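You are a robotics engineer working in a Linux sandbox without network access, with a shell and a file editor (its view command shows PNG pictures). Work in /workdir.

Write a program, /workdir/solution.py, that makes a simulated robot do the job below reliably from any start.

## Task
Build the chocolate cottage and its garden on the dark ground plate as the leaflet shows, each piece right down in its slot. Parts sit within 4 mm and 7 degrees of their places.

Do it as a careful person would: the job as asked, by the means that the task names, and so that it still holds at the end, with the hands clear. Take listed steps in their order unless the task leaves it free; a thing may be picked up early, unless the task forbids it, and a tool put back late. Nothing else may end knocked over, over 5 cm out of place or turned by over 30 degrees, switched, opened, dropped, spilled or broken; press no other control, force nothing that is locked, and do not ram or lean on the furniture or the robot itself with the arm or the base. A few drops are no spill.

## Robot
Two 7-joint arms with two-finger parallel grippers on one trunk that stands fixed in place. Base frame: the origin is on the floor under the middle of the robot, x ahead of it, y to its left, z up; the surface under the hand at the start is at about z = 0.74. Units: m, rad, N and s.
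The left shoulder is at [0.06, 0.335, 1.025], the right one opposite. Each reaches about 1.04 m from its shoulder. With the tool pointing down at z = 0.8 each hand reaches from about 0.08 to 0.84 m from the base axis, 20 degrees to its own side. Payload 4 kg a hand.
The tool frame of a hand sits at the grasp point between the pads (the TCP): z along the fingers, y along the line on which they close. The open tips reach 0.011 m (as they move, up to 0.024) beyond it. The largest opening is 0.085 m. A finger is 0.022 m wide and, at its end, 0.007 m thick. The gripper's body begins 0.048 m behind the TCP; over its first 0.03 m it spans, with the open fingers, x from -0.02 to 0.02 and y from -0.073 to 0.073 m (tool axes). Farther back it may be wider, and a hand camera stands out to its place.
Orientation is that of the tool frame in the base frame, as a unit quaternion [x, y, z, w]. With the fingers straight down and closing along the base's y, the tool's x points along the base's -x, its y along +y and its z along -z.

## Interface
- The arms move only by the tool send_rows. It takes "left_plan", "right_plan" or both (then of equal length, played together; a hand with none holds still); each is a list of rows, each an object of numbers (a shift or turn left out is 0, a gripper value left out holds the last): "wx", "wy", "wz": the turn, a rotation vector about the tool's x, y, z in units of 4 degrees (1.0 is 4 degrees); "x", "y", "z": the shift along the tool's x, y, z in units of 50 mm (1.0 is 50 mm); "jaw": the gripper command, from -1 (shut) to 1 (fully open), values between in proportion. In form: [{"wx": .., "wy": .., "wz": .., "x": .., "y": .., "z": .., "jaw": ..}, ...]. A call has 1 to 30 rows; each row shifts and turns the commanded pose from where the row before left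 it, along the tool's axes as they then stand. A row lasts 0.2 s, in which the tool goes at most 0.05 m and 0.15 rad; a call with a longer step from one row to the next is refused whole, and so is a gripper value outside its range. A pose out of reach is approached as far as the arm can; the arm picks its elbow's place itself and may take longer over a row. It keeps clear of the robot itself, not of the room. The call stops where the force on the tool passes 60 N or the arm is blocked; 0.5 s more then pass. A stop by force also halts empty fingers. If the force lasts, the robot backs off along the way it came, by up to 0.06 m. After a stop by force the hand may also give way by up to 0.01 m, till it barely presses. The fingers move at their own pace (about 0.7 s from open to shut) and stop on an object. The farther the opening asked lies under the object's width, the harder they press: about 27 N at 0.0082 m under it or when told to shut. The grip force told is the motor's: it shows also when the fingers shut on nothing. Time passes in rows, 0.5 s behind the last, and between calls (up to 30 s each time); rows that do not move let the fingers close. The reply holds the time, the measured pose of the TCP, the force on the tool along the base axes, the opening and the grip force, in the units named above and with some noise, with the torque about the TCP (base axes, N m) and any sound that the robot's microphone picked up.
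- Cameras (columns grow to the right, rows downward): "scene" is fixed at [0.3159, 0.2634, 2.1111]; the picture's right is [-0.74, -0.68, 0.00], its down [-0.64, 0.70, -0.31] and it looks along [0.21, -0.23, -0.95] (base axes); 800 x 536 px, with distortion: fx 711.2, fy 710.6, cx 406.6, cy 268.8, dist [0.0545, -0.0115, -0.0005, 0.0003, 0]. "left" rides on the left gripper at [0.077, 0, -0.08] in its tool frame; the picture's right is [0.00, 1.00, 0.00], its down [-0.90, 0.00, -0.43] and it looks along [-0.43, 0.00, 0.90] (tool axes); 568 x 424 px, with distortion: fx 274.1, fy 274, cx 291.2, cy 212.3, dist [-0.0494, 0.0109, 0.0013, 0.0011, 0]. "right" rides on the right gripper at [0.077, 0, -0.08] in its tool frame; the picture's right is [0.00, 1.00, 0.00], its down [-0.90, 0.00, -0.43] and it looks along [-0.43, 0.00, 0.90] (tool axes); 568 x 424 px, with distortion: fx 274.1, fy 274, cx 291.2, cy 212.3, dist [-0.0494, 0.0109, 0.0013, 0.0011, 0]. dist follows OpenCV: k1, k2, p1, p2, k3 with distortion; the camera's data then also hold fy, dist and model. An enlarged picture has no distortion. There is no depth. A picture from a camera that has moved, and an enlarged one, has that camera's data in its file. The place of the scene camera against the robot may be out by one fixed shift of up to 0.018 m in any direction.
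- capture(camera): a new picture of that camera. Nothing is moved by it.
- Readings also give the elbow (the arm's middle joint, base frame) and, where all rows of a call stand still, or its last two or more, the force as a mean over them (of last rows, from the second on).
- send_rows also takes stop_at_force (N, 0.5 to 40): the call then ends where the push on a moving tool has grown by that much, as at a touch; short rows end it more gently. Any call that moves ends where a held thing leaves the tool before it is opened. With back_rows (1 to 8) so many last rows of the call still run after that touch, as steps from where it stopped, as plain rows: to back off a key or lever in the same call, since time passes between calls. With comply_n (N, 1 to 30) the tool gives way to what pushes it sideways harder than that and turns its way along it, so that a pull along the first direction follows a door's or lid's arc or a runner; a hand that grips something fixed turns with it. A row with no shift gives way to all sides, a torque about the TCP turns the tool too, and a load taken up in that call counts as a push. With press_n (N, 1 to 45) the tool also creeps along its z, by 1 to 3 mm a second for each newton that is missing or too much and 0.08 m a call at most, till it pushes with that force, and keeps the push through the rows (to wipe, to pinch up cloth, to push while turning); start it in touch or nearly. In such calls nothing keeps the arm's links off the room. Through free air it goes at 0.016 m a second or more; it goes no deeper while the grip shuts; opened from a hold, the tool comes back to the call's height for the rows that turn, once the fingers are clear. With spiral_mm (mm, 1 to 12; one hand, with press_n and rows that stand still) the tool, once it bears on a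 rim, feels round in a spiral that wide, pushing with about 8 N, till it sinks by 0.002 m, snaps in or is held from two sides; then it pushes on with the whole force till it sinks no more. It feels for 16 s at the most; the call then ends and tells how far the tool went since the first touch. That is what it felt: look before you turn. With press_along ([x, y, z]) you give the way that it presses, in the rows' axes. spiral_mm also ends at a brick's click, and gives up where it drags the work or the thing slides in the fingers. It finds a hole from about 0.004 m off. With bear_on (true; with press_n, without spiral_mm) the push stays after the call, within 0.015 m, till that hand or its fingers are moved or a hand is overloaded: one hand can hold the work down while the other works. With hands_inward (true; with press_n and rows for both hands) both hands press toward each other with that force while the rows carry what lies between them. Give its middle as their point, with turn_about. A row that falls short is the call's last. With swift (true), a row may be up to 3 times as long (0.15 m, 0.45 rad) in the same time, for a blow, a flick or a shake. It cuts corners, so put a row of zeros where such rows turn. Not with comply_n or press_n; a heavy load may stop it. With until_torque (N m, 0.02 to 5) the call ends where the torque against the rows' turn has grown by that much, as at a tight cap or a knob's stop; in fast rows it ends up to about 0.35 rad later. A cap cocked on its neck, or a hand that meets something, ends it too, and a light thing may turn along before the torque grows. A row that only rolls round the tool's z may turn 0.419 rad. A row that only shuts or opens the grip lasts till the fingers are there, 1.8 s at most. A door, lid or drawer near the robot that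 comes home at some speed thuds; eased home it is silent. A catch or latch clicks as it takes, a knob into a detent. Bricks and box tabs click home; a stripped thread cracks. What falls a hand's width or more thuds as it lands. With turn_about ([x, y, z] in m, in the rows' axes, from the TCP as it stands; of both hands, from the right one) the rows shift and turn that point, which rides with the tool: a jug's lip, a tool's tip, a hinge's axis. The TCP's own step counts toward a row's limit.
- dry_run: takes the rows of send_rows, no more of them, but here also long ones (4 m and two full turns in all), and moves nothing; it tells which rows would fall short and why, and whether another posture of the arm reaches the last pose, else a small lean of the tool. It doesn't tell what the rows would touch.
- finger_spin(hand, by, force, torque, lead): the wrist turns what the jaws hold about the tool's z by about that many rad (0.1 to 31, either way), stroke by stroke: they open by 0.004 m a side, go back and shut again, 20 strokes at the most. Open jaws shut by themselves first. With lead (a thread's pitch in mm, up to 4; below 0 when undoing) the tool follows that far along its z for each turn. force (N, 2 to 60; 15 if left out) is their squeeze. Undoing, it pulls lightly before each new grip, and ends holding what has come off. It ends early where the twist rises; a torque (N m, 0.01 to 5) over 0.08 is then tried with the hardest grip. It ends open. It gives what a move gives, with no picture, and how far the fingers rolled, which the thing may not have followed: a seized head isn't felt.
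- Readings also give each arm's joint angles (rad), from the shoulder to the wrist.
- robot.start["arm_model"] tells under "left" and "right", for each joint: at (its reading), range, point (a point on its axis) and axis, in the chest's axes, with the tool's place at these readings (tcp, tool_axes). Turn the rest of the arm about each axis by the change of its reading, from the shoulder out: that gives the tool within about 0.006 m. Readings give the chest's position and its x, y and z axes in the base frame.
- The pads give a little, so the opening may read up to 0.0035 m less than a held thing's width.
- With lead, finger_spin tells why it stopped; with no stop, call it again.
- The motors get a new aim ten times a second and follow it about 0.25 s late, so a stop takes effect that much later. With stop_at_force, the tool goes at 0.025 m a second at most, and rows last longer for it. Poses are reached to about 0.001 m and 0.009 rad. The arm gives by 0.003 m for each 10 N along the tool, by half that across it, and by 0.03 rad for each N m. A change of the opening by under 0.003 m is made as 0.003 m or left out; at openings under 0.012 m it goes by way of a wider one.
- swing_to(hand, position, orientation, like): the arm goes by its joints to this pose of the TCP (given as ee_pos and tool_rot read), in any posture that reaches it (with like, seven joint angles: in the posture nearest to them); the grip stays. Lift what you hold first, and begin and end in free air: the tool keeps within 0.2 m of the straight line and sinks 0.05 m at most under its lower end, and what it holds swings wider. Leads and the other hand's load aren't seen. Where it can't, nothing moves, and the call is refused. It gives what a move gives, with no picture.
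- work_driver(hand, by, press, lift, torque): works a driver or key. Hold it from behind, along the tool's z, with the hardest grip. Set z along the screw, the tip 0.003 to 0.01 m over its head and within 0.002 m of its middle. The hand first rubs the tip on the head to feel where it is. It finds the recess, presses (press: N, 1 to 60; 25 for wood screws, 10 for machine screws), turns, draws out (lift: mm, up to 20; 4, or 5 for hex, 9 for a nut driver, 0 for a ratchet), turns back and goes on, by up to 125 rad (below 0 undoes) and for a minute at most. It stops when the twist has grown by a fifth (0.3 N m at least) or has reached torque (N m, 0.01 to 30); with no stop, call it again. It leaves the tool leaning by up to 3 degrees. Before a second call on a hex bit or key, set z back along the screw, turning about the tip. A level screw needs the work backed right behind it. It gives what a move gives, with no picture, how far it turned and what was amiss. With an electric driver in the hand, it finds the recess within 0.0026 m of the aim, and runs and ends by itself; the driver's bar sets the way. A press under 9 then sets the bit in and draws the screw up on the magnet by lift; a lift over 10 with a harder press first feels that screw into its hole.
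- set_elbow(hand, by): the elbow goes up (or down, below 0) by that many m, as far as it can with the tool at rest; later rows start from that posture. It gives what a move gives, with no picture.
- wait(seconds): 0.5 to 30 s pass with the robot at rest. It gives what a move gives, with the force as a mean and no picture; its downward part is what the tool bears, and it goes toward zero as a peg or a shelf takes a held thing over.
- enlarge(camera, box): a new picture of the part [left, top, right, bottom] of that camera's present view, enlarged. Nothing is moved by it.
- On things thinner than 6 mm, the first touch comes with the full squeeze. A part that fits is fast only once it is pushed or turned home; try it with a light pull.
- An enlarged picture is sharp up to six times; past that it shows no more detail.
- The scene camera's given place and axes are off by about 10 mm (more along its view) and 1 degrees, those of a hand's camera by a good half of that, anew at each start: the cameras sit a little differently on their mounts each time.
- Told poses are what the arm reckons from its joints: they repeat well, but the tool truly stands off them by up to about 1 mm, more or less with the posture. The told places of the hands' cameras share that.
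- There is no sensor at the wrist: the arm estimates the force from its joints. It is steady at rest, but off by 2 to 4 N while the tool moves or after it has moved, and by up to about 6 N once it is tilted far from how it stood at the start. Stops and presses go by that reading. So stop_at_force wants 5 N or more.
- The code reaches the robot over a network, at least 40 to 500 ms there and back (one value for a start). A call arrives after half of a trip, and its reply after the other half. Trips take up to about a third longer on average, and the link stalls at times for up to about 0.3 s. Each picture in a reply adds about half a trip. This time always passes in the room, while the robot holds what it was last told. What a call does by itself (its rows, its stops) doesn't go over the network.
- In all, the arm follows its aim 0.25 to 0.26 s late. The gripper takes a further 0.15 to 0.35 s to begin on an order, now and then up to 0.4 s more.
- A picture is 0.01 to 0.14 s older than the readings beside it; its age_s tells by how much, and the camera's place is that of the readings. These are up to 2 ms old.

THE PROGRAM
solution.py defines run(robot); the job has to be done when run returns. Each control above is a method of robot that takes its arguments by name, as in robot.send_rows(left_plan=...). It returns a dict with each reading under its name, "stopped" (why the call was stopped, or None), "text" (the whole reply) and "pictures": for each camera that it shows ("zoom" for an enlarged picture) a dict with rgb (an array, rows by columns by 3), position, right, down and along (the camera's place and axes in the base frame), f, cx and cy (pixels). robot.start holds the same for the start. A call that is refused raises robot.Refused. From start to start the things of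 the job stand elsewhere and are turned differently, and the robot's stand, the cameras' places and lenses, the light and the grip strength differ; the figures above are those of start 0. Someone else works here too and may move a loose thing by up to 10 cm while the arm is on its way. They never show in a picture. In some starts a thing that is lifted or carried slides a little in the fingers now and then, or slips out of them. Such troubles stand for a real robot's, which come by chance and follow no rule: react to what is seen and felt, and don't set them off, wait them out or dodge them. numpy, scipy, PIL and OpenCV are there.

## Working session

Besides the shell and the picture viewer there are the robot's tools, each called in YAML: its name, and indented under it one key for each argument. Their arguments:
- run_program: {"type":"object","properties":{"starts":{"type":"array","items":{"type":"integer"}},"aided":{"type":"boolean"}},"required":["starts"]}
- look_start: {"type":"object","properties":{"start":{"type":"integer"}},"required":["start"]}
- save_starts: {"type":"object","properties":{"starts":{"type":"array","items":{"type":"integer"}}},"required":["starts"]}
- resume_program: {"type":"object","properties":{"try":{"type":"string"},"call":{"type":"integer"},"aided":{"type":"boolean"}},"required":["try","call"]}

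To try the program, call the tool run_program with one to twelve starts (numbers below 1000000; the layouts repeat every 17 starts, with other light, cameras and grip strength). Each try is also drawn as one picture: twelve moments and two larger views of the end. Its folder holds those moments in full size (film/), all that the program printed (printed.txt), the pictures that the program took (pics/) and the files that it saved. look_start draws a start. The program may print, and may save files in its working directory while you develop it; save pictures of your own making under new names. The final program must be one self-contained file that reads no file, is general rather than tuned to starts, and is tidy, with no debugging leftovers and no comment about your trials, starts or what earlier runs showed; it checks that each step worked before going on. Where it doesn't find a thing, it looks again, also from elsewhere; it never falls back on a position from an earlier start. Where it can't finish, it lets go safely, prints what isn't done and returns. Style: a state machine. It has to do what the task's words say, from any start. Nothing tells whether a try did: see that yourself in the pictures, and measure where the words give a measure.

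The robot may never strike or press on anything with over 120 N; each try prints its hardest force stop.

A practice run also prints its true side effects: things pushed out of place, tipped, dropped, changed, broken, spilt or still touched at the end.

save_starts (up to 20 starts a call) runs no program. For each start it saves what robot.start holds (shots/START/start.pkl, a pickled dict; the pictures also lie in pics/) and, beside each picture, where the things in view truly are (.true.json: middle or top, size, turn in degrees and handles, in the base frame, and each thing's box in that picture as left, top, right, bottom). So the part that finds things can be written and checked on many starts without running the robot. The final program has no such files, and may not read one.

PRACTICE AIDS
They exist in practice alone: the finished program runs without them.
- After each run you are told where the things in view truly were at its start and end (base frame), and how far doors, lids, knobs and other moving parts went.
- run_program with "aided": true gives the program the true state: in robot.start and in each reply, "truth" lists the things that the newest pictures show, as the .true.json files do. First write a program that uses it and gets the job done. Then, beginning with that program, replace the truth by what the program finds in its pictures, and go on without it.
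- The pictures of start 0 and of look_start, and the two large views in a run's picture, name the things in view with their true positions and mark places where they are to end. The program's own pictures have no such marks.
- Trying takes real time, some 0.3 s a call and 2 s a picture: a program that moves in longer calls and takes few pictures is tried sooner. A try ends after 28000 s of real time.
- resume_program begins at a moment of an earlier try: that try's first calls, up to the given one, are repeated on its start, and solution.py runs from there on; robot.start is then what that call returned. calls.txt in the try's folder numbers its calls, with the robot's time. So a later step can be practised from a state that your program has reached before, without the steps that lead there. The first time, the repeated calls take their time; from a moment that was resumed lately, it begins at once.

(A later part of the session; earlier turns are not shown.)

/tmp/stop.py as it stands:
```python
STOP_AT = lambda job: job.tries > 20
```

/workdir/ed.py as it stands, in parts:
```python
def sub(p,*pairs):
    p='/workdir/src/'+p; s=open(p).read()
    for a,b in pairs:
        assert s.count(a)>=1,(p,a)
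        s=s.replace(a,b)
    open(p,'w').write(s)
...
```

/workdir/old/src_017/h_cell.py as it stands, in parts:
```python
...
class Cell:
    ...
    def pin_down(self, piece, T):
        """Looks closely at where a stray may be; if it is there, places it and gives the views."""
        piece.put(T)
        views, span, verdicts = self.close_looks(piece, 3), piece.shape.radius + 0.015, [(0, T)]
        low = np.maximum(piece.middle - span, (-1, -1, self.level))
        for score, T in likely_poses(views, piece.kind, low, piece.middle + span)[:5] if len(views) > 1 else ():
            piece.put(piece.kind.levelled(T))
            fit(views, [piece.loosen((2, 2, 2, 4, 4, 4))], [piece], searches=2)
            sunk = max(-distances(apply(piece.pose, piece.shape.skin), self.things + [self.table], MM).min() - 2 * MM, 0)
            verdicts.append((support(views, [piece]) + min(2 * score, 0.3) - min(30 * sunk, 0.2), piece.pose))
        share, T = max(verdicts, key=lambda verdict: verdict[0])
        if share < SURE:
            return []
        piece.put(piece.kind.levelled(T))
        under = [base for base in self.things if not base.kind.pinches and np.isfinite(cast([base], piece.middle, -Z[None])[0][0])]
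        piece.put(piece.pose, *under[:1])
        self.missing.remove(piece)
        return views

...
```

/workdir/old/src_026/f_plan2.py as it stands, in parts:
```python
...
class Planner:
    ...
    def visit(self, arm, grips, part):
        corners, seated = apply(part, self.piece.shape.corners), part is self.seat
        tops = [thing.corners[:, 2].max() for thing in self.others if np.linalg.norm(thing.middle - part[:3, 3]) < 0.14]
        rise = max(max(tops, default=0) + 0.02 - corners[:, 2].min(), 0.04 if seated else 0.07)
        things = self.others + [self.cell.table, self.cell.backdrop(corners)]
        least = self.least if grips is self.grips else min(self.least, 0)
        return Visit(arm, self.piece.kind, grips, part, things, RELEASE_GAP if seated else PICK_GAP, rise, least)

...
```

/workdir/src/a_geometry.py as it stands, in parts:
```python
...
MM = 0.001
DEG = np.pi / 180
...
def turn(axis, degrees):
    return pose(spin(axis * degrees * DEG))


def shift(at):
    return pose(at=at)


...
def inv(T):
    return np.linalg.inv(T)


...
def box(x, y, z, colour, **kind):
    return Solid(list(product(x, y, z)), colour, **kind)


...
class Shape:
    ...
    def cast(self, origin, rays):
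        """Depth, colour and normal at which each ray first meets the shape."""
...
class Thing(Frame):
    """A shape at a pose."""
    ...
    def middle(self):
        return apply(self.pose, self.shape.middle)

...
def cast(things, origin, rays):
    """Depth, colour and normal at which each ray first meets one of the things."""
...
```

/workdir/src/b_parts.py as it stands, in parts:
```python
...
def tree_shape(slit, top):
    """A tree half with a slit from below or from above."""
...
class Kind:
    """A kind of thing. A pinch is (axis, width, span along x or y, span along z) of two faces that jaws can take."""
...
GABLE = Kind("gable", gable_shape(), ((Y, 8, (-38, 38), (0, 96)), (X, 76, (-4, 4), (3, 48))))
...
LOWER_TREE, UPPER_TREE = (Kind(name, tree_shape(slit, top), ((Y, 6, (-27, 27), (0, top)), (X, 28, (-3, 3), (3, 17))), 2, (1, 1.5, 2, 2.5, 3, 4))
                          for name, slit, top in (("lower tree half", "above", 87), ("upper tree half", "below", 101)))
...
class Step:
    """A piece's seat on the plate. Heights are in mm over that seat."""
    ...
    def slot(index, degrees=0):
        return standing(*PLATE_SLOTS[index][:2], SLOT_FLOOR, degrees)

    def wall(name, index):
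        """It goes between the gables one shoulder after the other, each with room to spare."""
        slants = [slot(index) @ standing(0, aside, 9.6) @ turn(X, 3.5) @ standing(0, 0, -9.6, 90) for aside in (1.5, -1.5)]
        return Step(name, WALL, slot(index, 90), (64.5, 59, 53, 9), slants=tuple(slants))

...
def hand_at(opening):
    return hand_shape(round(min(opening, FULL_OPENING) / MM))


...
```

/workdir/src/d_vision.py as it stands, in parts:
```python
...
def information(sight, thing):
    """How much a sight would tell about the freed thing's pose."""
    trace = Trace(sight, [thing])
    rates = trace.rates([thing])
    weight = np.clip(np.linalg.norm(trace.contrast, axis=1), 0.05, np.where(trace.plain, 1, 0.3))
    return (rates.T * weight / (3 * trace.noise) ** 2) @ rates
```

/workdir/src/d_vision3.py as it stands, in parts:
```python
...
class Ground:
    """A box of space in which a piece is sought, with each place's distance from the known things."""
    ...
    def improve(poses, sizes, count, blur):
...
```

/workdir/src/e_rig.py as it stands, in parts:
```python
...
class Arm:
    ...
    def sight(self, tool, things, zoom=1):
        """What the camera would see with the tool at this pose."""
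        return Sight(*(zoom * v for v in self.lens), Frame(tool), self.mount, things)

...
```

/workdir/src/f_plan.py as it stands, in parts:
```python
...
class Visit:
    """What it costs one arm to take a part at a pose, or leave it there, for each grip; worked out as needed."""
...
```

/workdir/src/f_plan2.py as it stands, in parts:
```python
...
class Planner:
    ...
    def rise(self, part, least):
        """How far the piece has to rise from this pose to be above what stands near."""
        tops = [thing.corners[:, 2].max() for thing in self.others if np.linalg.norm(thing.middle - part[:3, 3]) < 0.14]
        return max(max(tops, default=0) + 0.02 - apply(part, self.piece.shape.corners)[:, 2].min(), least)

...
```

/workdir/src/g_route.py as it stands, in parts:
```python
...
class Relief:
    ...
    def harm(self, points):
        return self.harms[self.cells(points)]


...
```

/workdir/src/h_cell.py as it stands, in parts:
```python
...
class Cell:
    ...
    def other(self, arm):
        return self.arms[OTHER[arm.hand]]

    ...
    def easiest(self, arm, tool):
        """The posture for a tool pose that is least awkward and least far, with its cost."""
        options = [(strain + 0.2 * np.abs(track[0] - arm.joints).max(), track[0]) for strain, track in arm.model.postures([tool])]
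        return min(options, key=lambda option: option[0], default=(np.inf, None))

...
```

```bash
cd /workdir; awk 'length>128 {print FILENAME":"FNR": "$0}' src/*.py | sed 's#src/##'
```

```text
b_parts.py:83:     return box((x - width / 2 - play, x + width / 2 + play), (y - depth / 2 - play, y + depth / 2 + play), heights, "slot", paint=True)
b_parts.py:157: LOWER_TREE, UPPER_TREE = (Kind(name, tree_shape(slit, top), ((Y, 6, (-27, 27), (0, top)), (X, 28, (-3, 3), (3, 17))), 2, (1, 1.5, 2, 2.5, 3, 4))
b_parts.py:200:     return [Step("back gable", GABLE, slot(0)), Step("front gable", GABLE, slot(1)), wall("right wall", 3), wall("left wall", 2),
c_arm.py:89:         return np.vstack([(joints[:, :2] * (1 - share) + joints[:, 1:] * share).reshape(-1, 3) for share in np.linspace(0, 1, 8)])
d_vision.py:80:         by_a_hand = ((np.array(colour) == COLOUR_ID["black"]) & (ahead > 2 * MM)).any(0)      # its outline could pass for the edge
d_vision.py:174:     """The share of the things' plain colour edges, or else of the others, that the pictures show, and how many there should be."""
d_vision.py:190:     """Fits a freed thing under ever wider doubts (price, spread, first guess at the change); gives the price of the one borne out."""
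d_vision3.py:117:         lying = Rotation.from_euler("xz", np.c_[rng.choice((0, 90, 180, 270), len(poses)), rng.uniform(0, 360, len(poses))], True)
d_vision3.py:118:         poses[:, :3, :3] = np.where(rng.random((len(poses), 1, 1)) < 0.6, lying.as_matrix(), Rotation.random(len(poses), rng).as_matrix())
d_vision3.py:126:     flips = [shift(shape.middle) @ turn(axis, degrees) @ shift(-shape.middle) for axis in (X, Y, Z) for degrees in (90, 180, 270)]
d_vision3.py:127:     poses = improve(np.array(hints + [T @ flip for T in poses for flip in [np.eye(4)] + flips]), np.geomspace(0.2, 0.04, 10), 200, 1)[:14]
f_plan.py:37:         for (gx, gz), share, inside, deep in zip(*(v[(hold > 0.22) & (deepest < 26 * MM)] for v in (grid, hold, under, deepest))):
f_plan.py:98:             self.costs[g] += [extra if k == s else 0 if (g, k) in self.ways else min(extra, 0.6) for k in range(len(self.parts))]
f_plan.py:189:     """Where both hands are at ease with these grips, near those postures, and low over a place where a fall does little harm."""
f_plan.py:195:     points = [swept(hand_at(FULL_OPENING).corners[::3], [grip, grip @ shift(-PASS_BACK * Z)]).reshape(-1, 3) for grip in grips.values()]
f_plan.py:252:         alike = [np.abs(T - T[k]).max((1, 2)) < (0.05 if fitting else 3.5 * MM) for T, k in ((offered[rows], i), (taken.tools[columns], j))]
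f_plan2.py:60:         return Visit(arm, self.piece.kind, grips, part, things, gap_, rise, self.least if grips is self.grips else min(self.least, 0))
f_plan2.py:77:         return self.relief.harm(spots) + 3 * np.maximum(np.abs(spots[..., 1]) - 0.12, 0) + 3 * np.maximum(spots[..., 0] - 0.68, 0)
f_plan2.py:100:             guess = GUESS_COST + min(least_cost(grips, picking) + placing[self.cell.other(arm)] for arm, grips, picking in again)
f_plan3.py:68:         """Pushes that keep the piece off the other things: the least cost, that of the new place, the new pose, the push, its steps."""
f_plan3.py:97:         return [Visit(arm, kind, push.grips, shift(push.frame[:3, 0] * length) @ part, things, 0, self.rise(part, 0.07), self.least)
h_cell.py:14:     """Doubts about a piece that should stand in its place, in its own axes; one end of a panel's foot may stand on the slot's rim."""
h_cell.py:17:     cocked = [(0.12, (2, 0.6, 1, 1, 1.5, 1), standing(-3 * side, 0, depth / 2) @ turn(Y, side * depth / length / DEG)) for side in sides]
h_cell.py:113:         options = [(strain + 0.2 * np.abs(track[0] - arm.joints).max(), track[0]) for strain, track in arm.model.postures([tool])]
h_cell.py:161:             covariance = np.linalg.inv(known + information(arm.sight(spot, things + [Thing(hand_at(arm.opening), spot)], 2), ghost))
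h_cell.py:171:         spots = [lookout(arm, apply(part, shape.middle), *angles) for angles in product((0.23, 0.3), (30, 44, 60), range(-60, 121, 20))]
h_cell.py:179:         options = [(cost + extra / 2, spot, q) for cost, spot in options for extra, q in [self.easiest(arm, spot)] if q is not None]
h_cell.py:226:                    for angles in product((38, 55, 78), range(-60, 121, 30)) for tool in self.outlook(arm, focus, distance, *angles)]
h_cell.py:311:         ground = Ground(self.things + [self.table], np.maximum(piece.middle - span, (-1, -1, self.level)), piece.middle + span, piece.shape)
h_cell.py:323:         under = [base for base in self.things if not base.kind.pinches and np.isfinite(cast([base], piece.middle, -Z[None])[0][0])]
h_cell.py:329:         """Poses round this place, apart from each other, at which the views may show a stray; the leaflet's prints count least."""
h_cell.py:355:                         if thing.kind.pinches and thing is not piece and cdist([thing.middle[:2]], [last, piece.middle[:2]]).min() < 0.13:
```

```bash
cd /workdir; python3 - <<'EOF'
from ed import *
sub('b_parts.py',('''    return box((x - width / 2 - play, x + width / 2 + play), (y - depth / 2 - play, y + depth / 2 + play), heights, "slot", paint=True)''',
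'''    dx, dy = width / 2 + play, depth / 2 + play
    return box((x - dx, x + dx), (y - dy, y + dy), heights, "slot", paint=True)'''),
('''LOWER_TREE, UPPER_TREE = (Kind(name, tree_shape(slit, top), ((Y, 6, (-27, 27), (0, top)), (X, 28, (-3, 3), (3, 17))), 2, (1, 1.5, 2, 2.5, 3, 4))
                          for name, slit, top in (("lower tree half", "above", 87), ("upper tree half", "below", 101)))''',
'''LOWER_TREE, UPPER_TREE = (
    Kind(name, tree_shape(slit, top), ((Y, 6, (-27, 27), (0, top)), (X, 28, (-3, 3), (3, 17))), 2, (1, 1.5, 2, 2.5, 3, 4))
    for name, slit, top in (("lower tree half", "above", 87), ("upper tree half", "below", 101)))'''),
('''Step("front gable", GABLE, slot(1)), wall("right wall", 3), wall("left wall", 2),''','''Step("front gable", GABLE, slot(1)),
            wall("right wall", 3), wall("left wall", 2),'''))
sub('c_arm.py',('''.reshape(-1, 3) for share in np.linspace(0, 1, 8)])''','''.reshape(-1, 3)
                          for share in np.linspace(0, 1, 8)])'''))
sub('d_vision.py',('''(ahead > 2 * MM)).any(0)      # its outline could pass for the edge
        seen = (ahead[0] < 0.25 * MM) & ~by_a_hand''','''(ahead > 2 * MM)).any(0)
        seen = (ahead[0] < 0.25 * MM) & ~by_a_hand      # a hand's outline could pass for an edge close behind it'''),
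('''The share of the things' plain colour edges, or else of the others, that the pictures show, and how many there should be.''','''The share of the things' plain colour edges (or else of the others) that the pictures show, and their number.'''),
('''Fits a freed thing under ever wider doubts (price, spread, first guess at the change); gives the price of the one borne out.''','''Fits a freed thing under ever wider doubts (price, spread, guessed change); gives the price of the best one.'''))
sub('d_vision3.py',('''        lying = Rotation.from_euler("xz", np.c_[rng.choice((0, 90, 180, 270), len(poses)), rng.uniform(0, 360, len(poses))], True)
        poses[:, :3, :3] = np.where(rng.random((len(poses), 1, 1)) < 0.6, lying.as_matrix(), Rotation.random(len(poses), rng).as_matrix())''',
'''        angles = np.c_[rng.choice((0, 90, 180, 270), len(poses)), rng.uniform(0, 360, len(poses))]
        flat, lying = rng.random((len(poses), 1, 1)) < 0.6, Rotation.from_euler("xz", angles, True)
        poses[:, :3, :3] = np.where(flat, lying.as_matrix(), Rotation.random(len(poses), rng).as_matrix())'''),
('''    flips = [shift(shape.middle) @ turn(axis, degrees) @ shift(-shape.middle) for axis in (X, Y, Z) for degrees in (90, 180, 270)]
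    poses = improve(np.array(hints + [T @ flip for T in poses for flip in [np.eye(4)] + flips]), np.geomspace(0.2, 0.04, 10), 200, 1)[:14]''',
'''    flips = [np.eye(4)] + [shift(shape.middle) @ turn(axis, degrees) @ shift(-shape.middle)
                           for axis in (X, Y, Z) for degrees in (90, 180, 270)]
    poses = np.array(hints + [T @ flip for T in poses for flip in flips])
    poses = improve(poses, np.geomspace(0.2, 0.04, 10), 200, 1)[:14]'''))
sub('f_plan.py',('''        for (gx, gz), share, inside, deep in zip(*(v[(hold > 0.22) & (deepest < 26 * MM)] for v in (grid, hold, under, deepest))):''',
'''        fair = (hold > 0.22) & (deepest < 26 * MM)
        for (gx, gz), share, inside, deep in zip(grid[fair], hold[fair], under[fair], deepest[fair]):'''),
('''else min(extra, 0.6) for k in range(len(self.parts))]''','''else min(extra, 0.6)
                              for k in range(len(self.parts))]'''),
('''Where both hands are at ease with these grips, near those postures, and low over a place where a fall does little harm.''','''Where both hands are at ease with these grips, near those postures, and where a fall does little harm.'''),
('''.reshape(-1, 3) for grip in grips.values()]''','''.reshape(-1, 3)
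              for grip in grips.values()]'''),
('''(0.05 if fitting else 3.5 * MM) for T, k in''','''(0.05 if fitting else 3.5 * MM)
                 for T, k in'''))
sub('f_plan2.py',('''        return Visit(arm, self.piece.kind, grips, part, things, gap_, rise, self.least if grips is self.grips else min(self.least, 0))''',
'''        least = self.least if grips is self.grips else min(self.least, 0)
        return Visit(arm, self.piece.kind, grips, part, things, gap_, rise, least)'''),
('''        return self.relief.harm(spots) + 3 * np.maximum(np.abs(spots[..., 1]) - 0.12, 0) + 3 * np.maximum(spots[..., 0] - 0.68, 0)''',
'''        remote = np.maximum(np.abs(spots[..., 1]) - 0.12, 0) + np.maximum(spots[..., 0] - 0.68, 0)
        return self.relief.harm(spots) + 3 * remote'''),
('''placing[self.cell.other(arm)] for arm, grips, picking in again)''','''placing[self.cell.other(arm)]
                                     for arm, grips, picking in again)'''))
sub('f_plan3.py',('''Pushes that keep the piece off the other things: the least cost, that of the new place, the new pose, the push, its steps.''','''Pushes that keep the piece off other things, as (least cost, the new place's cost, new pose, push, steps).'''),
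('''things, 0, self.rise(part, 0.07), self.least)''','''things, 0,
                      self.rise(part, 0.07), self.least)'''))
sub('h_cell.py',('''Doubts about a piece that should stand in its place, in its own axes; one end of a panel's foot may stand on the slot's rim.''','''Doubts about a piece that should stand in its place, in its own axes; a panel may stand cocked on the slot's rim.'''),
('''depth / length / DEG)) for side in sides]''','''depth / length / DEG))
              for side in sides]'''),
('''.max(), track[0]) for strain, track in''','''.max(), track[0])
                   for strain, track in'''),
('''            covariance = np.linalg.inv(known + information(arm.sight(spot, things + [Thing(hand_at(arm.opening), spot)], 2), ghost))''',
'''            sight = arm.sight(spot, things + [Thing(hand_at(arm.opening), spot)], 2)
            covariance = np.linalg.inv(known + information(sight, ghost))'''),
('''*angles) for angles in product((0.23, 0.3)''','''*angles)
                 for angles in product((0.23, 0.3)'''),
('''for cost, spot in options for extra, q in [self.easiest(arm, spot)] if q is not None]''','''for cost, spot in options
                   for extra, q in [self.easiest(arm, spot)] if q is not None]'''),
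('''range(-60, 121, 30)) for tool in self.outlook''','''range(-60, 121, 30))
                   for tool in self.outlook'''),
('''        ground = Ground(self.things + [self.table], np.maximum(piece.middle - span, (-1, -1, self.level)), piece.middle + span, piece.shape)''',
'''        low = np.maximum(piece.middle - span, (-1, -1, self.level))
        ground = Ground(self.things + [self.table], low, piece.middle + span, piece.shape)'''),
('''if not base.kind.pinches and np.isfinite(cast([base], piece.middle''','''
                 if not base.kind.pinches and np.isfinite(cast([base], piece.middle'''),
('''for base in self.things \n''','''for base in self.things\n'''),
('''Poses round this place, apart from each other, at which the views may show a stray; the leaflet's prints count least.''','''Distinct poses round this place at which the views may show a stray; the leaflet's prints count least.'''),
('''                        if thing.kind.pinches and thing is not piece and cdist([thing.middle[:2]], [last, piece.middle[:2]]).min() < 0.13:''',
'''                        near = cdist([thing.middle[:2]], [last, piece.middle[:2]]).min() < 0.13
                        if near and thing.kind.pinches and thing is not piece:'''))
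EOF
echo 'STOP_AT = lambda job: job.tries > 14' > /tmp/stop.py; python3 build.py dev_log.py /tmp/stop.py; awk 'length>128 {print FILENAME":"FNR": "$0}' src/*.py; export OMP_NUM_THREADS=1; sed -n 112,124p src/d_vision3.py; timeout 300 python3 replay.py 029_start57 95 1 | cut -c1-200;  timeout 300 python3 replay.py 029_start64 151 1 | cut -c1-200 | tail -3; python3 sm.py '029_start57' 200 204 | cut -c1-150
```

```text
2931 lines
    def seeds(colour, level):
        """Poses that put a point of this colour where the views agree on it, the best first."""
        gains, shown = np.sum([e.at(apply(e.to_camera, spots), colour, 0) for e in evidence], axis=0)
        chosen = np.repeat(np.argsort(-gains / (shown + 1.5))[:1000], 12)
        poses, anchors = np.tile(np.eye(4), (len(chosen), 1, 1)), rng.choice(points[colours == colour], len(chosen))
        angles = np.c_[rng.choice((0, 90, 180, 270), len(poses)), rng.uniform(0, 360, len(poses))]
        flat, lying = rng.random((len(poses), 1, 1)) < 0.6, Rotation.from_euler("xz", angles, True)
        poses[:, :3, :3] = np.where(flat, lying.as_matrix(), Rotation.random(len(poses), rng).as_matrix())
        poses[:, :3, 3] = spots[chosen] - np.einsum("kij,kj->ki", poses[:, :3, :3], anchors)
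        return poses[np.argsort(-score(poses, 100, 0.3, level))[:50]]

    spots = rng.uniform(ground.low, ground.high, (1000000, 3))
    spots = spots[np.argsort(np.abs(ground.at(spots) - 0.01))[:200000]]
== 95 CHOOSE [left wall] call 453 t 0 cpu 0
    PLAN 1.2 left w8 tilt 30 back 0 rise 72 -> left w8 tilt 30 back 0 rise 116  cpu 4.5
0 overlays
      agree fence 0.88 n66 pic239
    MEASURE h 121.4 stray 1.49 off [ -0.53   1.32 121.39  -0.05   0.42   0.19] inhand [-0.87 -0.38 -0.64  0.01 -0.08 -0.05] plate [699.7  -62.03 -94.37]
6 overlays
# 029_start57
* !!200 SETBACK the door slipped out of the left hand 201RECOVER
202 door t1437: 203SURVEY
204 door t1502:
```

run_program:
  starts: [65,66,67,68,69,70,71,72]

```text
start 65: the program ran to its end; ended at 1711 s after 898 calls; force stops 0; side effects: none; picture: runs/030_start65/film.png
truly, at the start (base frame, m): chocolate ground plate middle [0.696, -0.059, 0.748], turned -88.0 degrees; chocolate gable middle [0.742, 0.31, 0.792], turned -79.0 degrees; chocolate gable middle [0.693, 0.301, 0.792], turned -79.0 degrees; chocolate side wall middle [0.644, 0.291, 0.775], turned -79.0 degrees; chocolate side wall middle [0.595, 0.281, 0.775], turned -79.0 degrees; pink chocolate door middle [0.619, 0.163, 0.77], turned -79.0 degrees; chocolate chimney middle [0.751, 0.19, 0.799], turned -79.0 degrees; toadstool stalk middle [0.682, 0.176, 0.76], turned -79.0 degrees; lower tree half middle [0.66, -0.267, 0.787], turned -90.0 degrees; upper tree half middle [0.659, -0.357, 0.794], turned -90.0 degrees; chocolate fence middle [0.61, -0.267, 0.762], turned -90.0 degrees; chocolate fence middle [0.609, -0.357, 0.762], turned -90.0 degrees; chocolate fence middle [0.56, -0.266, 0.762], turned -90.0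 degrees; chocolate roof middle [0.792, -0.285, 0.749], turned -88.0 degrees; chocolate roof middle [0.775, -0.389, 0.749], turned -98.0 degrees; wafer roll middle [0.82, -0.488, 0.745], turned -50.0 degrees
truly, at the end (base frame, m): chocolate ground plate middle [0.696, -0.059, 0.748], turned -88.0 degrees; chocolate gable middle [0.672, -0.065, 0.796], turned -88.0 degrees; chocolate gable middle [0.764, -0.061, 0.796], turned -88.0 degrees; chocolate side wall middle [0.717, -0.029, 0.779], turned 2.0 degrees; chocolate side wall middle [0.72, -0.097, 0.779], turned 2.0 degrees; pink chocolate door middle [0.662, -0.065, 0.774], turned -88.0 degrees; chocolate chimney middle [0.739, -0.134, 0.803], turned 2.0 degrees; toadstool stalk middle [0.672, -0.154, 0.764], turned -88.0 degrees; lower tree half middle [0.718, 0.028, 0.791], turned -88.0 degrees; upper tree half middle [0.718, 0.029, 0.798], turned 3.0 degrees; chocolate fence middle [0.625, -0.111, 0.766], turned -87.0 degrees; chocolate fence middle [0.618, 0.028, 0.766], turned -88.0 degrees; chocolate fence middle [0.62, -0.021, 0.766], turned -88.0 degrees; chocolate roof middle [0.717, -0.04, 0.824], turned 92.0 degrees; chocolate roof middle [0.719, -0.085, 0.824], turned -88.0 degrees; wafer roll middle [0.718, -0.063, 0.85], turned -88.0 degrees
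The back gable is in its place.
Setback in PICK: the gable slipped out of the left hand
The front gable is in its place.
The right wall is in its place.
The left wall is in its place.
The chimney is in its place.
The door is in its place.
The right roof is in its place.
The left roof is in its place.
The chimney top is in its place.
The wafer roll is in its place.
The toadstool stalk is in its place.
The lower tree half is in its place.
The toadstool hat is in its place.
The upper tree half is in its place.
The middle fence is in its place.
The left fence is in its place.
The right fence is in its place.
The cottage and its garden are built.
END t 1710.5 calls 898 pics 282 cpu 253

start 66: the program ran to its end; ended at 1613 s after 839 calls; force stops 0; side effects: none; picture: runs/030_start66/film.png
truly, at the start (base frame, m): chocolate ground plate middle [0.707, -0.065, 0.748], turned -97.0 degrees; chocolate gable middle [0.724, 0.307, 0.792], turned -79.0 degrees; chocolate gable middle [0.675, 0.297, 0.792], turned -79.0 degrees; chocolate side wall middle [0.626, 0.288, 0.775], turned -79.0 degrees; chocolate side wall middle [0.577, 0.278, 0.775], turned -79.0 degrees; pink chocolate door middle [0.6, 0.16, 0.77], turned -79.0 degrees; chocolate chimney middle [0.732, 0.186, 0.799], turned -79.0 degrees; toadstool stalk middle [0.664, 0.173, 0.76], turned -79.0 degrees; lower tree half middle [0.681, -0.289, 0.787], turned -93.0 degrees; upper tree half middle [0.676, -0.379, 0.794], turned -93.0 degrees; chocolate fence middle [0.631, -0.287, 0.762], turned -93.0 degrees; chocolate fence middle [0.626, -0.376, 0.762], turned -93.0 degrees; chocolate fence middle [0.581, -0.284, 0.762], turned -93.0 degrees; chocolate roof middle [0.784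, -0.265, 0.749], turned -85.0 degrees; chocolate roof middle [0.795, -0.387, 0.749], turned -104.0 degrees; wafer roll middle [0.692, -0.49, 0.745], turned -72.0 degrees
truly, at the end (base frame, m): chocolate ground plate middle [0.707, -0.065, 0.748], turned -97.0 degrees; chocolate gable middle [0.682, -0.067, 0.796], turned -97.0 degrees; chocolate gable middle [0.774, -0.078, 0.796], turned -97.0 degrees; chocolate side wall middle [0.732, -0.039, 0.779], turned -7.0 degrees; chocolate side wall middle [0.723, -0.106, 0.779], turned -7.0 degrees; pink chocolate door middle [0.672, -0.065, 0.774], turned -97.0 degrees; chocolate chimney middle [0.737, -0.146, 0.803], turned -7.0 degrees; toadstool stalk middle [0.667, -0.155, 0.764], turned -98.0 degrees; lower tree half middle [0.742, 0.018, 0.791], turned -97.0 degrees; upper tree half middle [0.742, 0.018, 0.798], turned 173.0 degrees; chocolate fence middle [0.627, -0.105, 0.766], turned -97.0 degrees; chocolate fence middle [0.644, 0.034, 0.766], turned -97.0 degrees; chocolate fence middle [0.638, -0.016, 0.766], turned -97.0 degrees; chocolate roof middle [0.725, -0.095, 0.824], turned -97.0 degrees; chocolate roof middle [0.73, -0.05, 0.824], turned 83.0 degrees; wafer roll middle [0.728, -0.072, 0.85], turned -97.0 degrees
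The back gable is in its place.
The front gable is in its place.
The right wall is in its place.
The left wall is in its place.
The chimney is in its place.
The door is in its place.
Setback in PICK: the roof is no longer where it was
The right roof is in its place.
The left roof is in its place.
The chimney top is in its place.
The wafer roll is in its place.
The toadstool stalk is in its place.
The lower tree half is in its place.
The toadstool hat is in its place.
The upper tree half is in its place.
The middle fence is in its place.
The left fence is in its place.
The right fence is in its place.
The cottage and its garden are built.
END t 1612.7 calls 839 pics 254 cpu 233

start 67: the program ran to its end; ended at 1398 s after 822 calls; force stops 0; side effects: none; picture: runs/030_start67/film.png
truly, at the start (base frame, m): chocolate ground plate middle [0.7, -0.031, 0.748], turned -100.0 degrees; chocolate gable middle [0.754, 0.342, 0.792], turned -81.0 degrees; chocolate gable middle [0.705, 0.334, 0.792], turned -81.0 degrees; chocolate side wall middle [0.655, 0.327, 0.775], turned -81.0 degrees; chocolate side wall middle [0.606, 0.319, 0.775], turned -81.0 degrees; pink chocolate door middle [0.624, 0.2, 0.77], turned -81.0 degrees; chocolate chimney middle [0.757, 0.221, 0.799], turned -81.0 degrees; toadstool stalk middle [0.688, 0.21, 0.76], turned -81.0 degrees; lower tree half middle [0.643, -0.246, 0.787], turned -84.0 degrees; upper tree half middle [0.652, -0.335, 0.794], turned -84.0 degrees; chocolate fence middle [0.593, -0.251, 0.762], turned -84.0 degrees; chocolate fence middle [0.603, -0.341, 0.762], turned -84.0 degrees; chocolate fence middle [0.544, -0.256, 0.762], turned -84.0 degrees; chocolate roof middle [0.827, -0.266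, 0.749], turned -116.0 degrees; chocolate roof middle [0.763, -0.39, 0.749], turned -88.0 degrees; wafer roll middle [0.735, -0.495, 0.745], turned -69.0 degrees
truly, at the end (base frame, m): chocolate ground plate middle [0.7, -0.031, 0.748], turned -100.0 degrees; chocolate gable middle [0.675, -0.032, 0.796], turned -100.0 degrees; chocolate gable middle [0.766, -0.047, 0.796], turned -100.0 degrees; chocolate side wall middle [0.715, -0.073, 0.779], turned -10.0 degrees; pink chocolate door middle [0.665, -0.03, 0.774], turned -100.0 degrees; chocolate chimney middle [0.726, -0.113, 0.803], turned -99.0 degrees; toadstool stalk middle [0.657, -0.119, 0.764], turned -101.0 degrees; lower tree half middle [0.739, 0.05, 0.791], turned -101.0 degrees; upper tree half middle [0.739, 0.05, 0.798], turned 170.0 degrees; chocolate fence middle [0.642, 0.071, 0.766], turned -100.0 degrees; chocolate fence middle [0.619, -0.067, 0.766], turned -99.0 degrees; chocolate fence middle [0.634, 0.022, 0.766], turned -100.0 degrees; chocolate roof middle [0.725, -0.017, 0.824], turned 80.0 degrees; chocolate roof middle [0.717, -0.062, 0.824], turned -100.0 degrees; wafer roll middle [0.72, -0.039, 0.85], turned -100.0 degrees; chimney top middle [0.726, -0.113, 0.858], turned -121.0 degrees
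The back gable is in its place.
The front gable is in its place.
The right wall is in its place.
The left wall is in its place.
The chimney is in its place.
The door is in its place.
The right roof is in its place.
The left roof is in its place.
The chimney top is in its place.
The wafer roll is in its place.
The toadstool stalk is in its place.
The lower tree half is in its place.
The toadstool hat is in its place.
The upper tree half is in its place.
The middle fence is in its place.
The left fence is in its place.
The right fence is in its place.
The cottage and its garden are built.
END t 1398.1 calls 822 pics 244 cpu 233

start 68: the program ran to its end; ended at 1753 s after 964 calls; force stops 0; side effects: none; picture: runs/030_start68/film.png
truly, at the start (base frame, m): chocolate ground plate middle [0.722, -0.071, 0.748], turned -95.0 degrees; chocolate gable middle [0.709, 0.341, 0.792], turned -82.0 degrees; chocolate gable middle [0.66, 0.334, 0.792], turned -82.0 degrees; chocolate side wall middle [0.61, 0.327, 0.775], turned -82.0 degrees; chocolate side wall middle [0.561, 0.32, 0.775], turned -82.0 degrees; pink chocolate door middle [0.578, 0.201, 0.77], turned -82.0 degrees; chocolate chimney middle [0.711, 0.22, 0.799], turned -82.0 degrees; toadstool stalk middle [0.642, 0.21, 0.76], turned -82.0 degrees; lower tree half middle [0.662, -0.295, 0.787], turned -98.0 degrees; upper tree half middle [0.65, -0.384, 0.794], turned -98.0 degrees; chocolate fence middle [0.613, -0.288, 0.762], turned -98.0 degrees; chocolate fence middle [0.6, -0.377, 0.762], turned -98.0 degrees; chocolate fence middle [0.563, -0.281, 0.762], turned -98.0 degrees; chocolate roof middle [0.789, -0.274, 0.749], turned -93.0 degrees; chocolate roof middle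 [0.832, -0.379, 0.749], turned -111.0 degrees; wafer roll middle [0.726, -0.507, 0.745], turned -119.0 degrees
truly, at the end (base frame, m): chocolate ground plate middle [0.722, -0.071, 0.748], turned -95.0 degrees; chocolate gable middle [0.698, -0.074, 0.796], turned -95.0 degrees; chocolate gable middle [0.789, -0.083, 0.796], turned -95.0 degrees; chocolate side wall middle [0.747, -0.045, 0.779], turned -5.0 degrees; chocolate side wall middle [0.74, -0.112, 0.779], turned -5.0 degrees; pink chocolate door middle [0.687, -0.073, 0.774], turned -96.0 degrees; chocolate chimney middle [0.755, -0.152, 0.803], turned -95.0 degrees; toadstool stalk middle [0.686, -0.163, 0.764], turned -93.0 degrees; lower tree half middle [0.755, 0.012, 0.791], turned -95.0 degrees; upper tree half middle [0.756, 0.013, 0.798], turned 175.0 degrees; chocolate fence middle [0.644, -0.114, 0.766], turned -95.0 degrees; chocolate fence middle [0.657, 0.025, 0.766], turned -95.0 degrees; chocolate fence middle [0.653, -0.025, 0.766], turned -95.0 degrees; chocolate roof middle [0.741, -0.101, 0.824], turned -95.0 degrees; chocolate roof middle [0.745, -0.056, 0.824], turned 85.0 degrees; wafer roll middle [0.743, -0.078, 0.85], turned -95.0 degrees
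The back gable is in its place.
The front gable is in its place.
The right wall is in its place.
The left wall is in its place.
The chimney is in its place.
Setback in CHOOSE: no grip takes the door to its place
Setback in CARRY: the door slipped out of the left hand
The door is in its place.
The right roof is in its place.
The left roof is in its place.
The chimney top is in its place.
The wafer roll is in its place.
The toadstool stalk is in its place.
The lower tree half is in its place.
The toadstool hat is in its place.
The upper tree half is in its place.
The middle fence is in its place.
The left fence is in its place.
The right fence is in its place.
The cottage and its garden are built.
END t 1753.0 calls 964 pics 281 cpu 292

start 69: the program ran to its end; ended at 1418 s after 821 calls; force stops 0; side effects: none; picture: runs/030_start69/film.png
truly, at the start (base frame, m): chocolate ground plate middle [0.705, -0.03, 0.748], turned -64.0 degrees; chocolate gable middle [0.7, 0.329, 0.792], turned -93.0 degrees; chocolate gable middle [0.65, 0.331, 0.792], turned -93.0 degrees; chocolate side wall middle [0.6, 0.334, 0.775], turned -93.0 degrees; chocolate side wall middle [0.55, 0.337, 0.775], turned -93.0 degrees; pink chocolate door middle [0.543, 0.217, 0.77], turned -93.0 degrees; chocolate chimney middle [0.678, 0.21, 0.799], turned -93.0 degrees; toadstool stalk middle [0.608, 0.214, 0.76], turned -93.0 degrees; lower tree half middle [0.677, -0.336, 0.787], turned -97.0 degrees; upper tree half middle [0.665, -0.426, 0.794], turned -97.0 degrees; chocolate fence middle [0.627, -0.33, 0.762], turned -97.0 degrees; chocolate fence middle [0.616, -0.419, 0.762], turned -97.0 degrees; chocolate fence middle [0.578, -0.324, 0.762],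 turned -97.0 degrees; chocolate roof middle [0.83, -0.28, 0.749], turned -86.0 degrees; chocolate roof middle [0.87, -0.384, 0.749], turned -97.0 degrees; wafer roll middle [0.785, -0.482, 0.745], turned -90.0 degrees
truly, at the end (base frame, m): chocolate ground plate middle [0.705, -0.03, 0.748], turned -64.0 degrees; chocolate gable middle [0.686, -0.045, 0.796], turned 116.0 degrees; chocolate gable middle [0.769, -0.006, 0.796], turned -64.0 degrees; chocolate side wall middle [0.742, -0.056, 0.779], turned 26.0 degrees; chocolate side wall middle [0.713, 0.005, 0.779], turned 26.0 degrees; pink chocolate door middle [0.677, -0.05, 0.774], turned -64.0 degrees; chocolate chimney middle [0.775, -0.083, 0.803], turned -155.0 degrees; toadstool stalk middle [0.721, -0.127, 0.764], turned -79.0 degrees; lower tree half middle [0.691, 0.058, 0.791], turned -64.0 degrees; upper tree half middle [0.691, 0.058, 0.798], turned -154.0 degrees; chocolate fence middle [0.66, -0.107, 0.766], turned -64.0 degrees; chocolate fence middle [0.6, 0.019, 0.766], turned -65.0 degrees; chocolate fence middle [0.621, -0.026, 0.766], turned -65.0 degrees; chocolate roof middle [0.737, -0.046, 0.824], turned -64.0 degrees; chocolate roof middle [0.717, -0.005, 0.824], turned 116.0 degrees; wafer roll middle [0.727, -0.026, 0.85], turned -64.0 degrees
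The back gable is in its place.
The front gable is in its place.
The right wall is in its place.
The left wall is in its place.
The chimney is in its place.
The door is in its place.
The right roof is in its place.
The left roof is in its place.
The chimney top is in its place.
The wafer roll is in its place.
The toadstool stalk is in its place.
The lower tree half is in its place.
The toadstool hat is in its place.
The upper tree half is in its place.
The middle fence is in its place.
The left fence is in its place.
The right fence is in its place.
The cottage and its garden are built.
END t 1417.5 calls 821 pics 253 cpu 244

start 70: the program ran to its end; ended at 1640 s after 885 calls; force stops 0; side effects: none; picture: runs/030_start70/film.png
truly, at the start (base frame, m): chocolate ground plate middle [0.699, -0.049, 0.748], turned -85.0 degrees; chocolate gable middle [0.697, 0.32, 0.792], turned -81.0 degrees; chocolate gable middle [0.647, 0.311, 0.792], turned -81.0 degrees; chocolate side wall middle [0.598, 0.303, 0.775], turned -81.0 degrees; chocolate side wall middle [0.549, 0.295, 0.775], turned -81.0 degrees; pink chocolate door middle [0.568, 0.177, 0.77], turned -81.0 degrees; chocolate chimney middle [0.701, 0.199, 0.799], turned -81.0 degrees; toadstool stalk middle [0.632, 0.187, 0.76], turned -81.0 degrees; lower tree half middle [0.656, -0.302, 0.787], turned -96.0 degrees; upper tree half middle [0.646, -0.392, 0.794], turned -96.0 degrees; chocolate fence middle [0.606, -0.297, 0.762], turned -96.0 degrees; chocolate fence middle [0.597, -0.386, 0.762], turned -96.0 degrees; chocolate fence middle [0.557, -0.291, 0.762], turned -96.0 degrees; chocolate roof middle [0.777, -0.248, 0.749], turned -102.0 degrees; chocolate roof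 middle [0.891, -0.366, 0.749], turned -114.0 degrees; wafer roll middle [0.695, -0.487, 0.745], turned -55.0 degrees
truly, at the end (base frame, m): chocolate ground plate middle [0.699, -0.049, 0.748], turned -85.0 degrees; chocolate gable middle [0.675, -0.056, 0.796], turned -85.0 degrees; chocolate gable middle [0.767, -0.047, 0.796], turned -85.0 degrees; chocolate side wall middle [0.724, -0.086, 0.779], turned 5.0 degrees; pink chocolate door middle [0.665, -0.056, 0.774], turned -85.0 degrees; chocolate chimney middle [0.745, -0.122, 0.803], turned -84.0 degrees; toadstool stalk middle [0.679, -0.144, 0.764], turned -87.0 degrees; lower tree half middle [0.716, 0.039, 0.791], turned -85.0 degrees; upper tree half middle [0.716, 0.039, 0.798], turned -175.0 degrees; chocolate fence middle [0.63, -0.104, 0.766], turned -85.0 degrees; chocolate fence middle [0.617, 0.035, 0.766], turned -85.0 degrees; chocolate fence middle [0.622, -0.015, 0.766], turned -85.0 degrees; chocolate roof middle [0.723, -0.074, 0.824], turned -85.0 degrees; chocolate roof middle [0.72, -0.029, 0.824], turned 95.0 degrees; wafer roll middle [0.721, -0.051, 0.85], turned -85.0 degrees; chimney top middle [0.745, -0.122, 0.858], turned -84.0 degrees
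The back gable is in its place.
The front gable is in its place.
The right wall is in its place.
The left wall is in its place.
The chimney is in its place.
The door is in its place.
Setback in PICK: the roof slipped out of the right hand
The right roof is in its place.
The left roof is in its place.
The chimney top is in its place.
The wafer roll is in its place.
The toadstool stalk is in its place.
The lower tree half is in its place.
The toadstool hat is in its place.
The upper tree half is in its place.
The middle fence is in its place.
The left fence is in its place.
The right fence is in its place.
The cottage and its garden are built.
END t 1639.9 calls 885 pics 274 cpu 253

start 71: the program ran to its end; ended at 1498 s after 812 calls; force stops 0; side effects: none; picture: runs/030_start71/film.png
truly, at the start (base frame, m): chocolate ground plate middle [0.733, -0.051, 0.748], turned -79.0 degrees; chocolate gable middle [0.687, 0.321, 0.792], turned -86.0 degrees; chocolate gable middle [0.637, 0.318, 0.792], turned -86.0 degrees; chocolate side wall middle [0.587, 0.314, 0.775], turned -86.0 degrees; chocolate side wall middle [0.537, 0.31, 0.775], turned -86.0 degrees; pink chocolate door middle [0.546, 0.191, 0.77], turned -86.0 degrees; chocolate chimney middle [0.681, 0.201, 0.799], turned -86.0 degrees; toadstool stalk middle [0.611, 0.195, 0.76], turned -86.0 degrees; lower tree half middle [0.65, -0.273, 0.787], turned -81.0 degrees; upper tree half middle [0.665, -0.362, 0.794], turned -81.0 degrees; chocolate fence middle [0.601, -0.281, 0.762], turned -81.0 degrees; chocolate fence middle [0.616, -0.37, 0.762], turned -81.0 degrees; chocolate fence middle [0.552, -0.289, 0.762], turned -81.0 degrees; chocolate roof middle [0.778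, -0.278, 0.749], turned -100.0 degrees; chocolate roof middle [0.792, -0.383, 0.749], turned -92.0 degrees; wafer roll middle [0.692, -0.506, 0.745], turned -71.0 degrees
truly, at the end (base frame, m): chocolate ground plate middle [0.734, -0.051, 0.748], turned -79.0 degrees; chocolate gable middle [0.711, -0.061, 0.796], turned -79.0 degrees; chocolate gable middle [0.801, -0.043, 0.796], turned -79.0 degrees; chocolate side wall middle [0.75, -0.018, 0.779], turned 12.0 degrees; chocolate side wall middle [0.763, -0.085, 0.779], turned 12.0 degrees; pink chocolate door middle [0.701, -0.063, 0.774], turned -79.0 degrees; chocolate chimney middle [0.788, -0.119, 0.803], turned -79.0 degrees; toadstool stalk middle [0.724, -0.149, 0.764], turned -109.0 degrees; lower tree half middle [0.741, 0.038, 0.791], turned -79.0 degrees; upper tree half middle [0.742, 0.038, 0.798], turned -169.0 degrees; chocolate fence middle [0.644, 0.023, 0.766], turned -79.0 degrees; chocolate fence middle [0.671, -0.114, 0.766], turned 101.0 degrees; chocolate fence middle [0.653, -0.026, 0.766], turned -79.0 degrees; chocolate roof middle [0.761, -0.074, 0.824], turned -79.0 degrees; chocolate roof middle [0.752, -0.03, 0.824], turned 101.0 degrees; wafer roll middle [0.757, -0.052, 0.85], turned -79.0 degrees
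The back gable is in its place.
The front gable is in its place.
The right wall is in its place.
The left wall is in its place.
The chimney is in its place.
The door is in its place.
The right roof is in its place.
The left roof is in its place.
The chimney top is in its place.
The wafer roll is in its place.
The toadstool stalk is in its place.
The lower tree half is in its place.
The toadstool hat is in its place.
The upper tree half is in its place.
The middle fence is in its place.
The left fence is in its place.
The right fence is in its place.
The cottage and its garden are built.
END t 1497.7 calls 812 pics 246 cpu 232

start 72: the program ran to its end; ended at 1495 s after 864 calls; force stops 0; side effects: none; picture: runs/030_start72/film.png
truly, at the start (base frame, m): chocolate ground plate middle [0.707, -0.018, 0.748], turned -100.0 degrees; chocolate gable middle [0.702, 0.328, 0.792], turned -88.0 degrees; chocolate gable middle [0.652, 0.326, 0.792], turned -88.0 degrees; chocolate side wall middle [0.602, 0.325, 0.775], turned -88.0 degrees; chocolate side wall middle [0.552, 0.323, 0.775], turned -88.0 degrees; pink chocolate door middle [0.556, 0.203, 0.77], turned -88.0 degrees; chocolate chimney middle [0.691, 0.208, 0.799], turned -88.0 degrees; toadstool stalk middle [0.621, 0.205, 0.76], turned -88.0 degrees; lower tree half middle [0.664, -0.238, 0.787], turned -89.0 degrees; upper tree half middle [0.667, -0.328, 0.794], turned -89.0 degrees; chocolate fence middle [0.614, -0.239, 0.762], turned -89.0 degrees; chocolate fence middle [0.617, -0.329, 0.762], turned -89.0 degrees; chocolate fence middle [0.564, -0.24, 0.762], turned -89.0 degrees; chocolate roof middle [0.774, -0.231, 0.749], turned -102.0 degrees; chocolate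 roof middle [0.789, -0.371, 0.749], turned -67.0 degrees; wafer roll middle [0.757, -0.486, 0.745], turned -68.0 degrees
truly, at the end (base frame, m): chocolate ground plate middle [0.703, -0.018, 0.748], turned -99.0 degrees; chocolate gable middle [0.678, -0.019, 0.796], turned -99.0 degrees; chocolate gable middle [0.769, -0.034, 0.796], turned -99.0 degrees; chocolate side wall middle [0.718, -0.06, 0.779], turned -9.0 degrees; pink chocolate door middle [0.668, -0.018, 0.774], turned -99.0 degrees; chocolate chimney middle [0.73, -0.101, 0.803], turned -98.0 degrees; toadstool stalk middle [0.66, -0.107, 0.764], turned -114.0 degrees; lower tree half middle [0.741, 0.063, 0.791], turned -99.0 degrees; upper tree half middle [0.741, 0.063, 0.798], turned 171.0 degrees; chocolate fence middle [0.644, 0.083, 0.766], turned -99.0 degrees; chocolate fence middle [0.622, -0.056, 0.766], turned -99.0 degrees; chocolate fence middle [0.636, 0.033, 0.766], turned -99.0 degrees; chocolate roof middle [0.721, -0.049, 0.824], turned -99.0 degrees; chocolate roof middle [0.728, -0.004, 0.824], turned 81.0 degrees; wafer roll middle [0.724, -0.027, 0.85], turned -99.0 degrees; chimney top middle [0.731, -0.1, 0.858], turned -115.0 degrees
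The back gable is in its place.
The front gable is in its place.
The right wall is in its place.
The left wall is in its place.
The chimney is in its place.
The door is in its place.
The right roof is in its place.
The left roof is in its place.
The chimney top is in its place.
The wafer roll is in its place.
The toadstool stalk is in its place.
The lower tree half is in its place.
The toadstool hat is in its place.
The upper tree half is in its place.
The middle fence is in its place.
The left fence is in its place.
The right fence is in its place.
The cottage and its garden are built.
END t 1494.7 calls 864 pics 281 cpu 257
```

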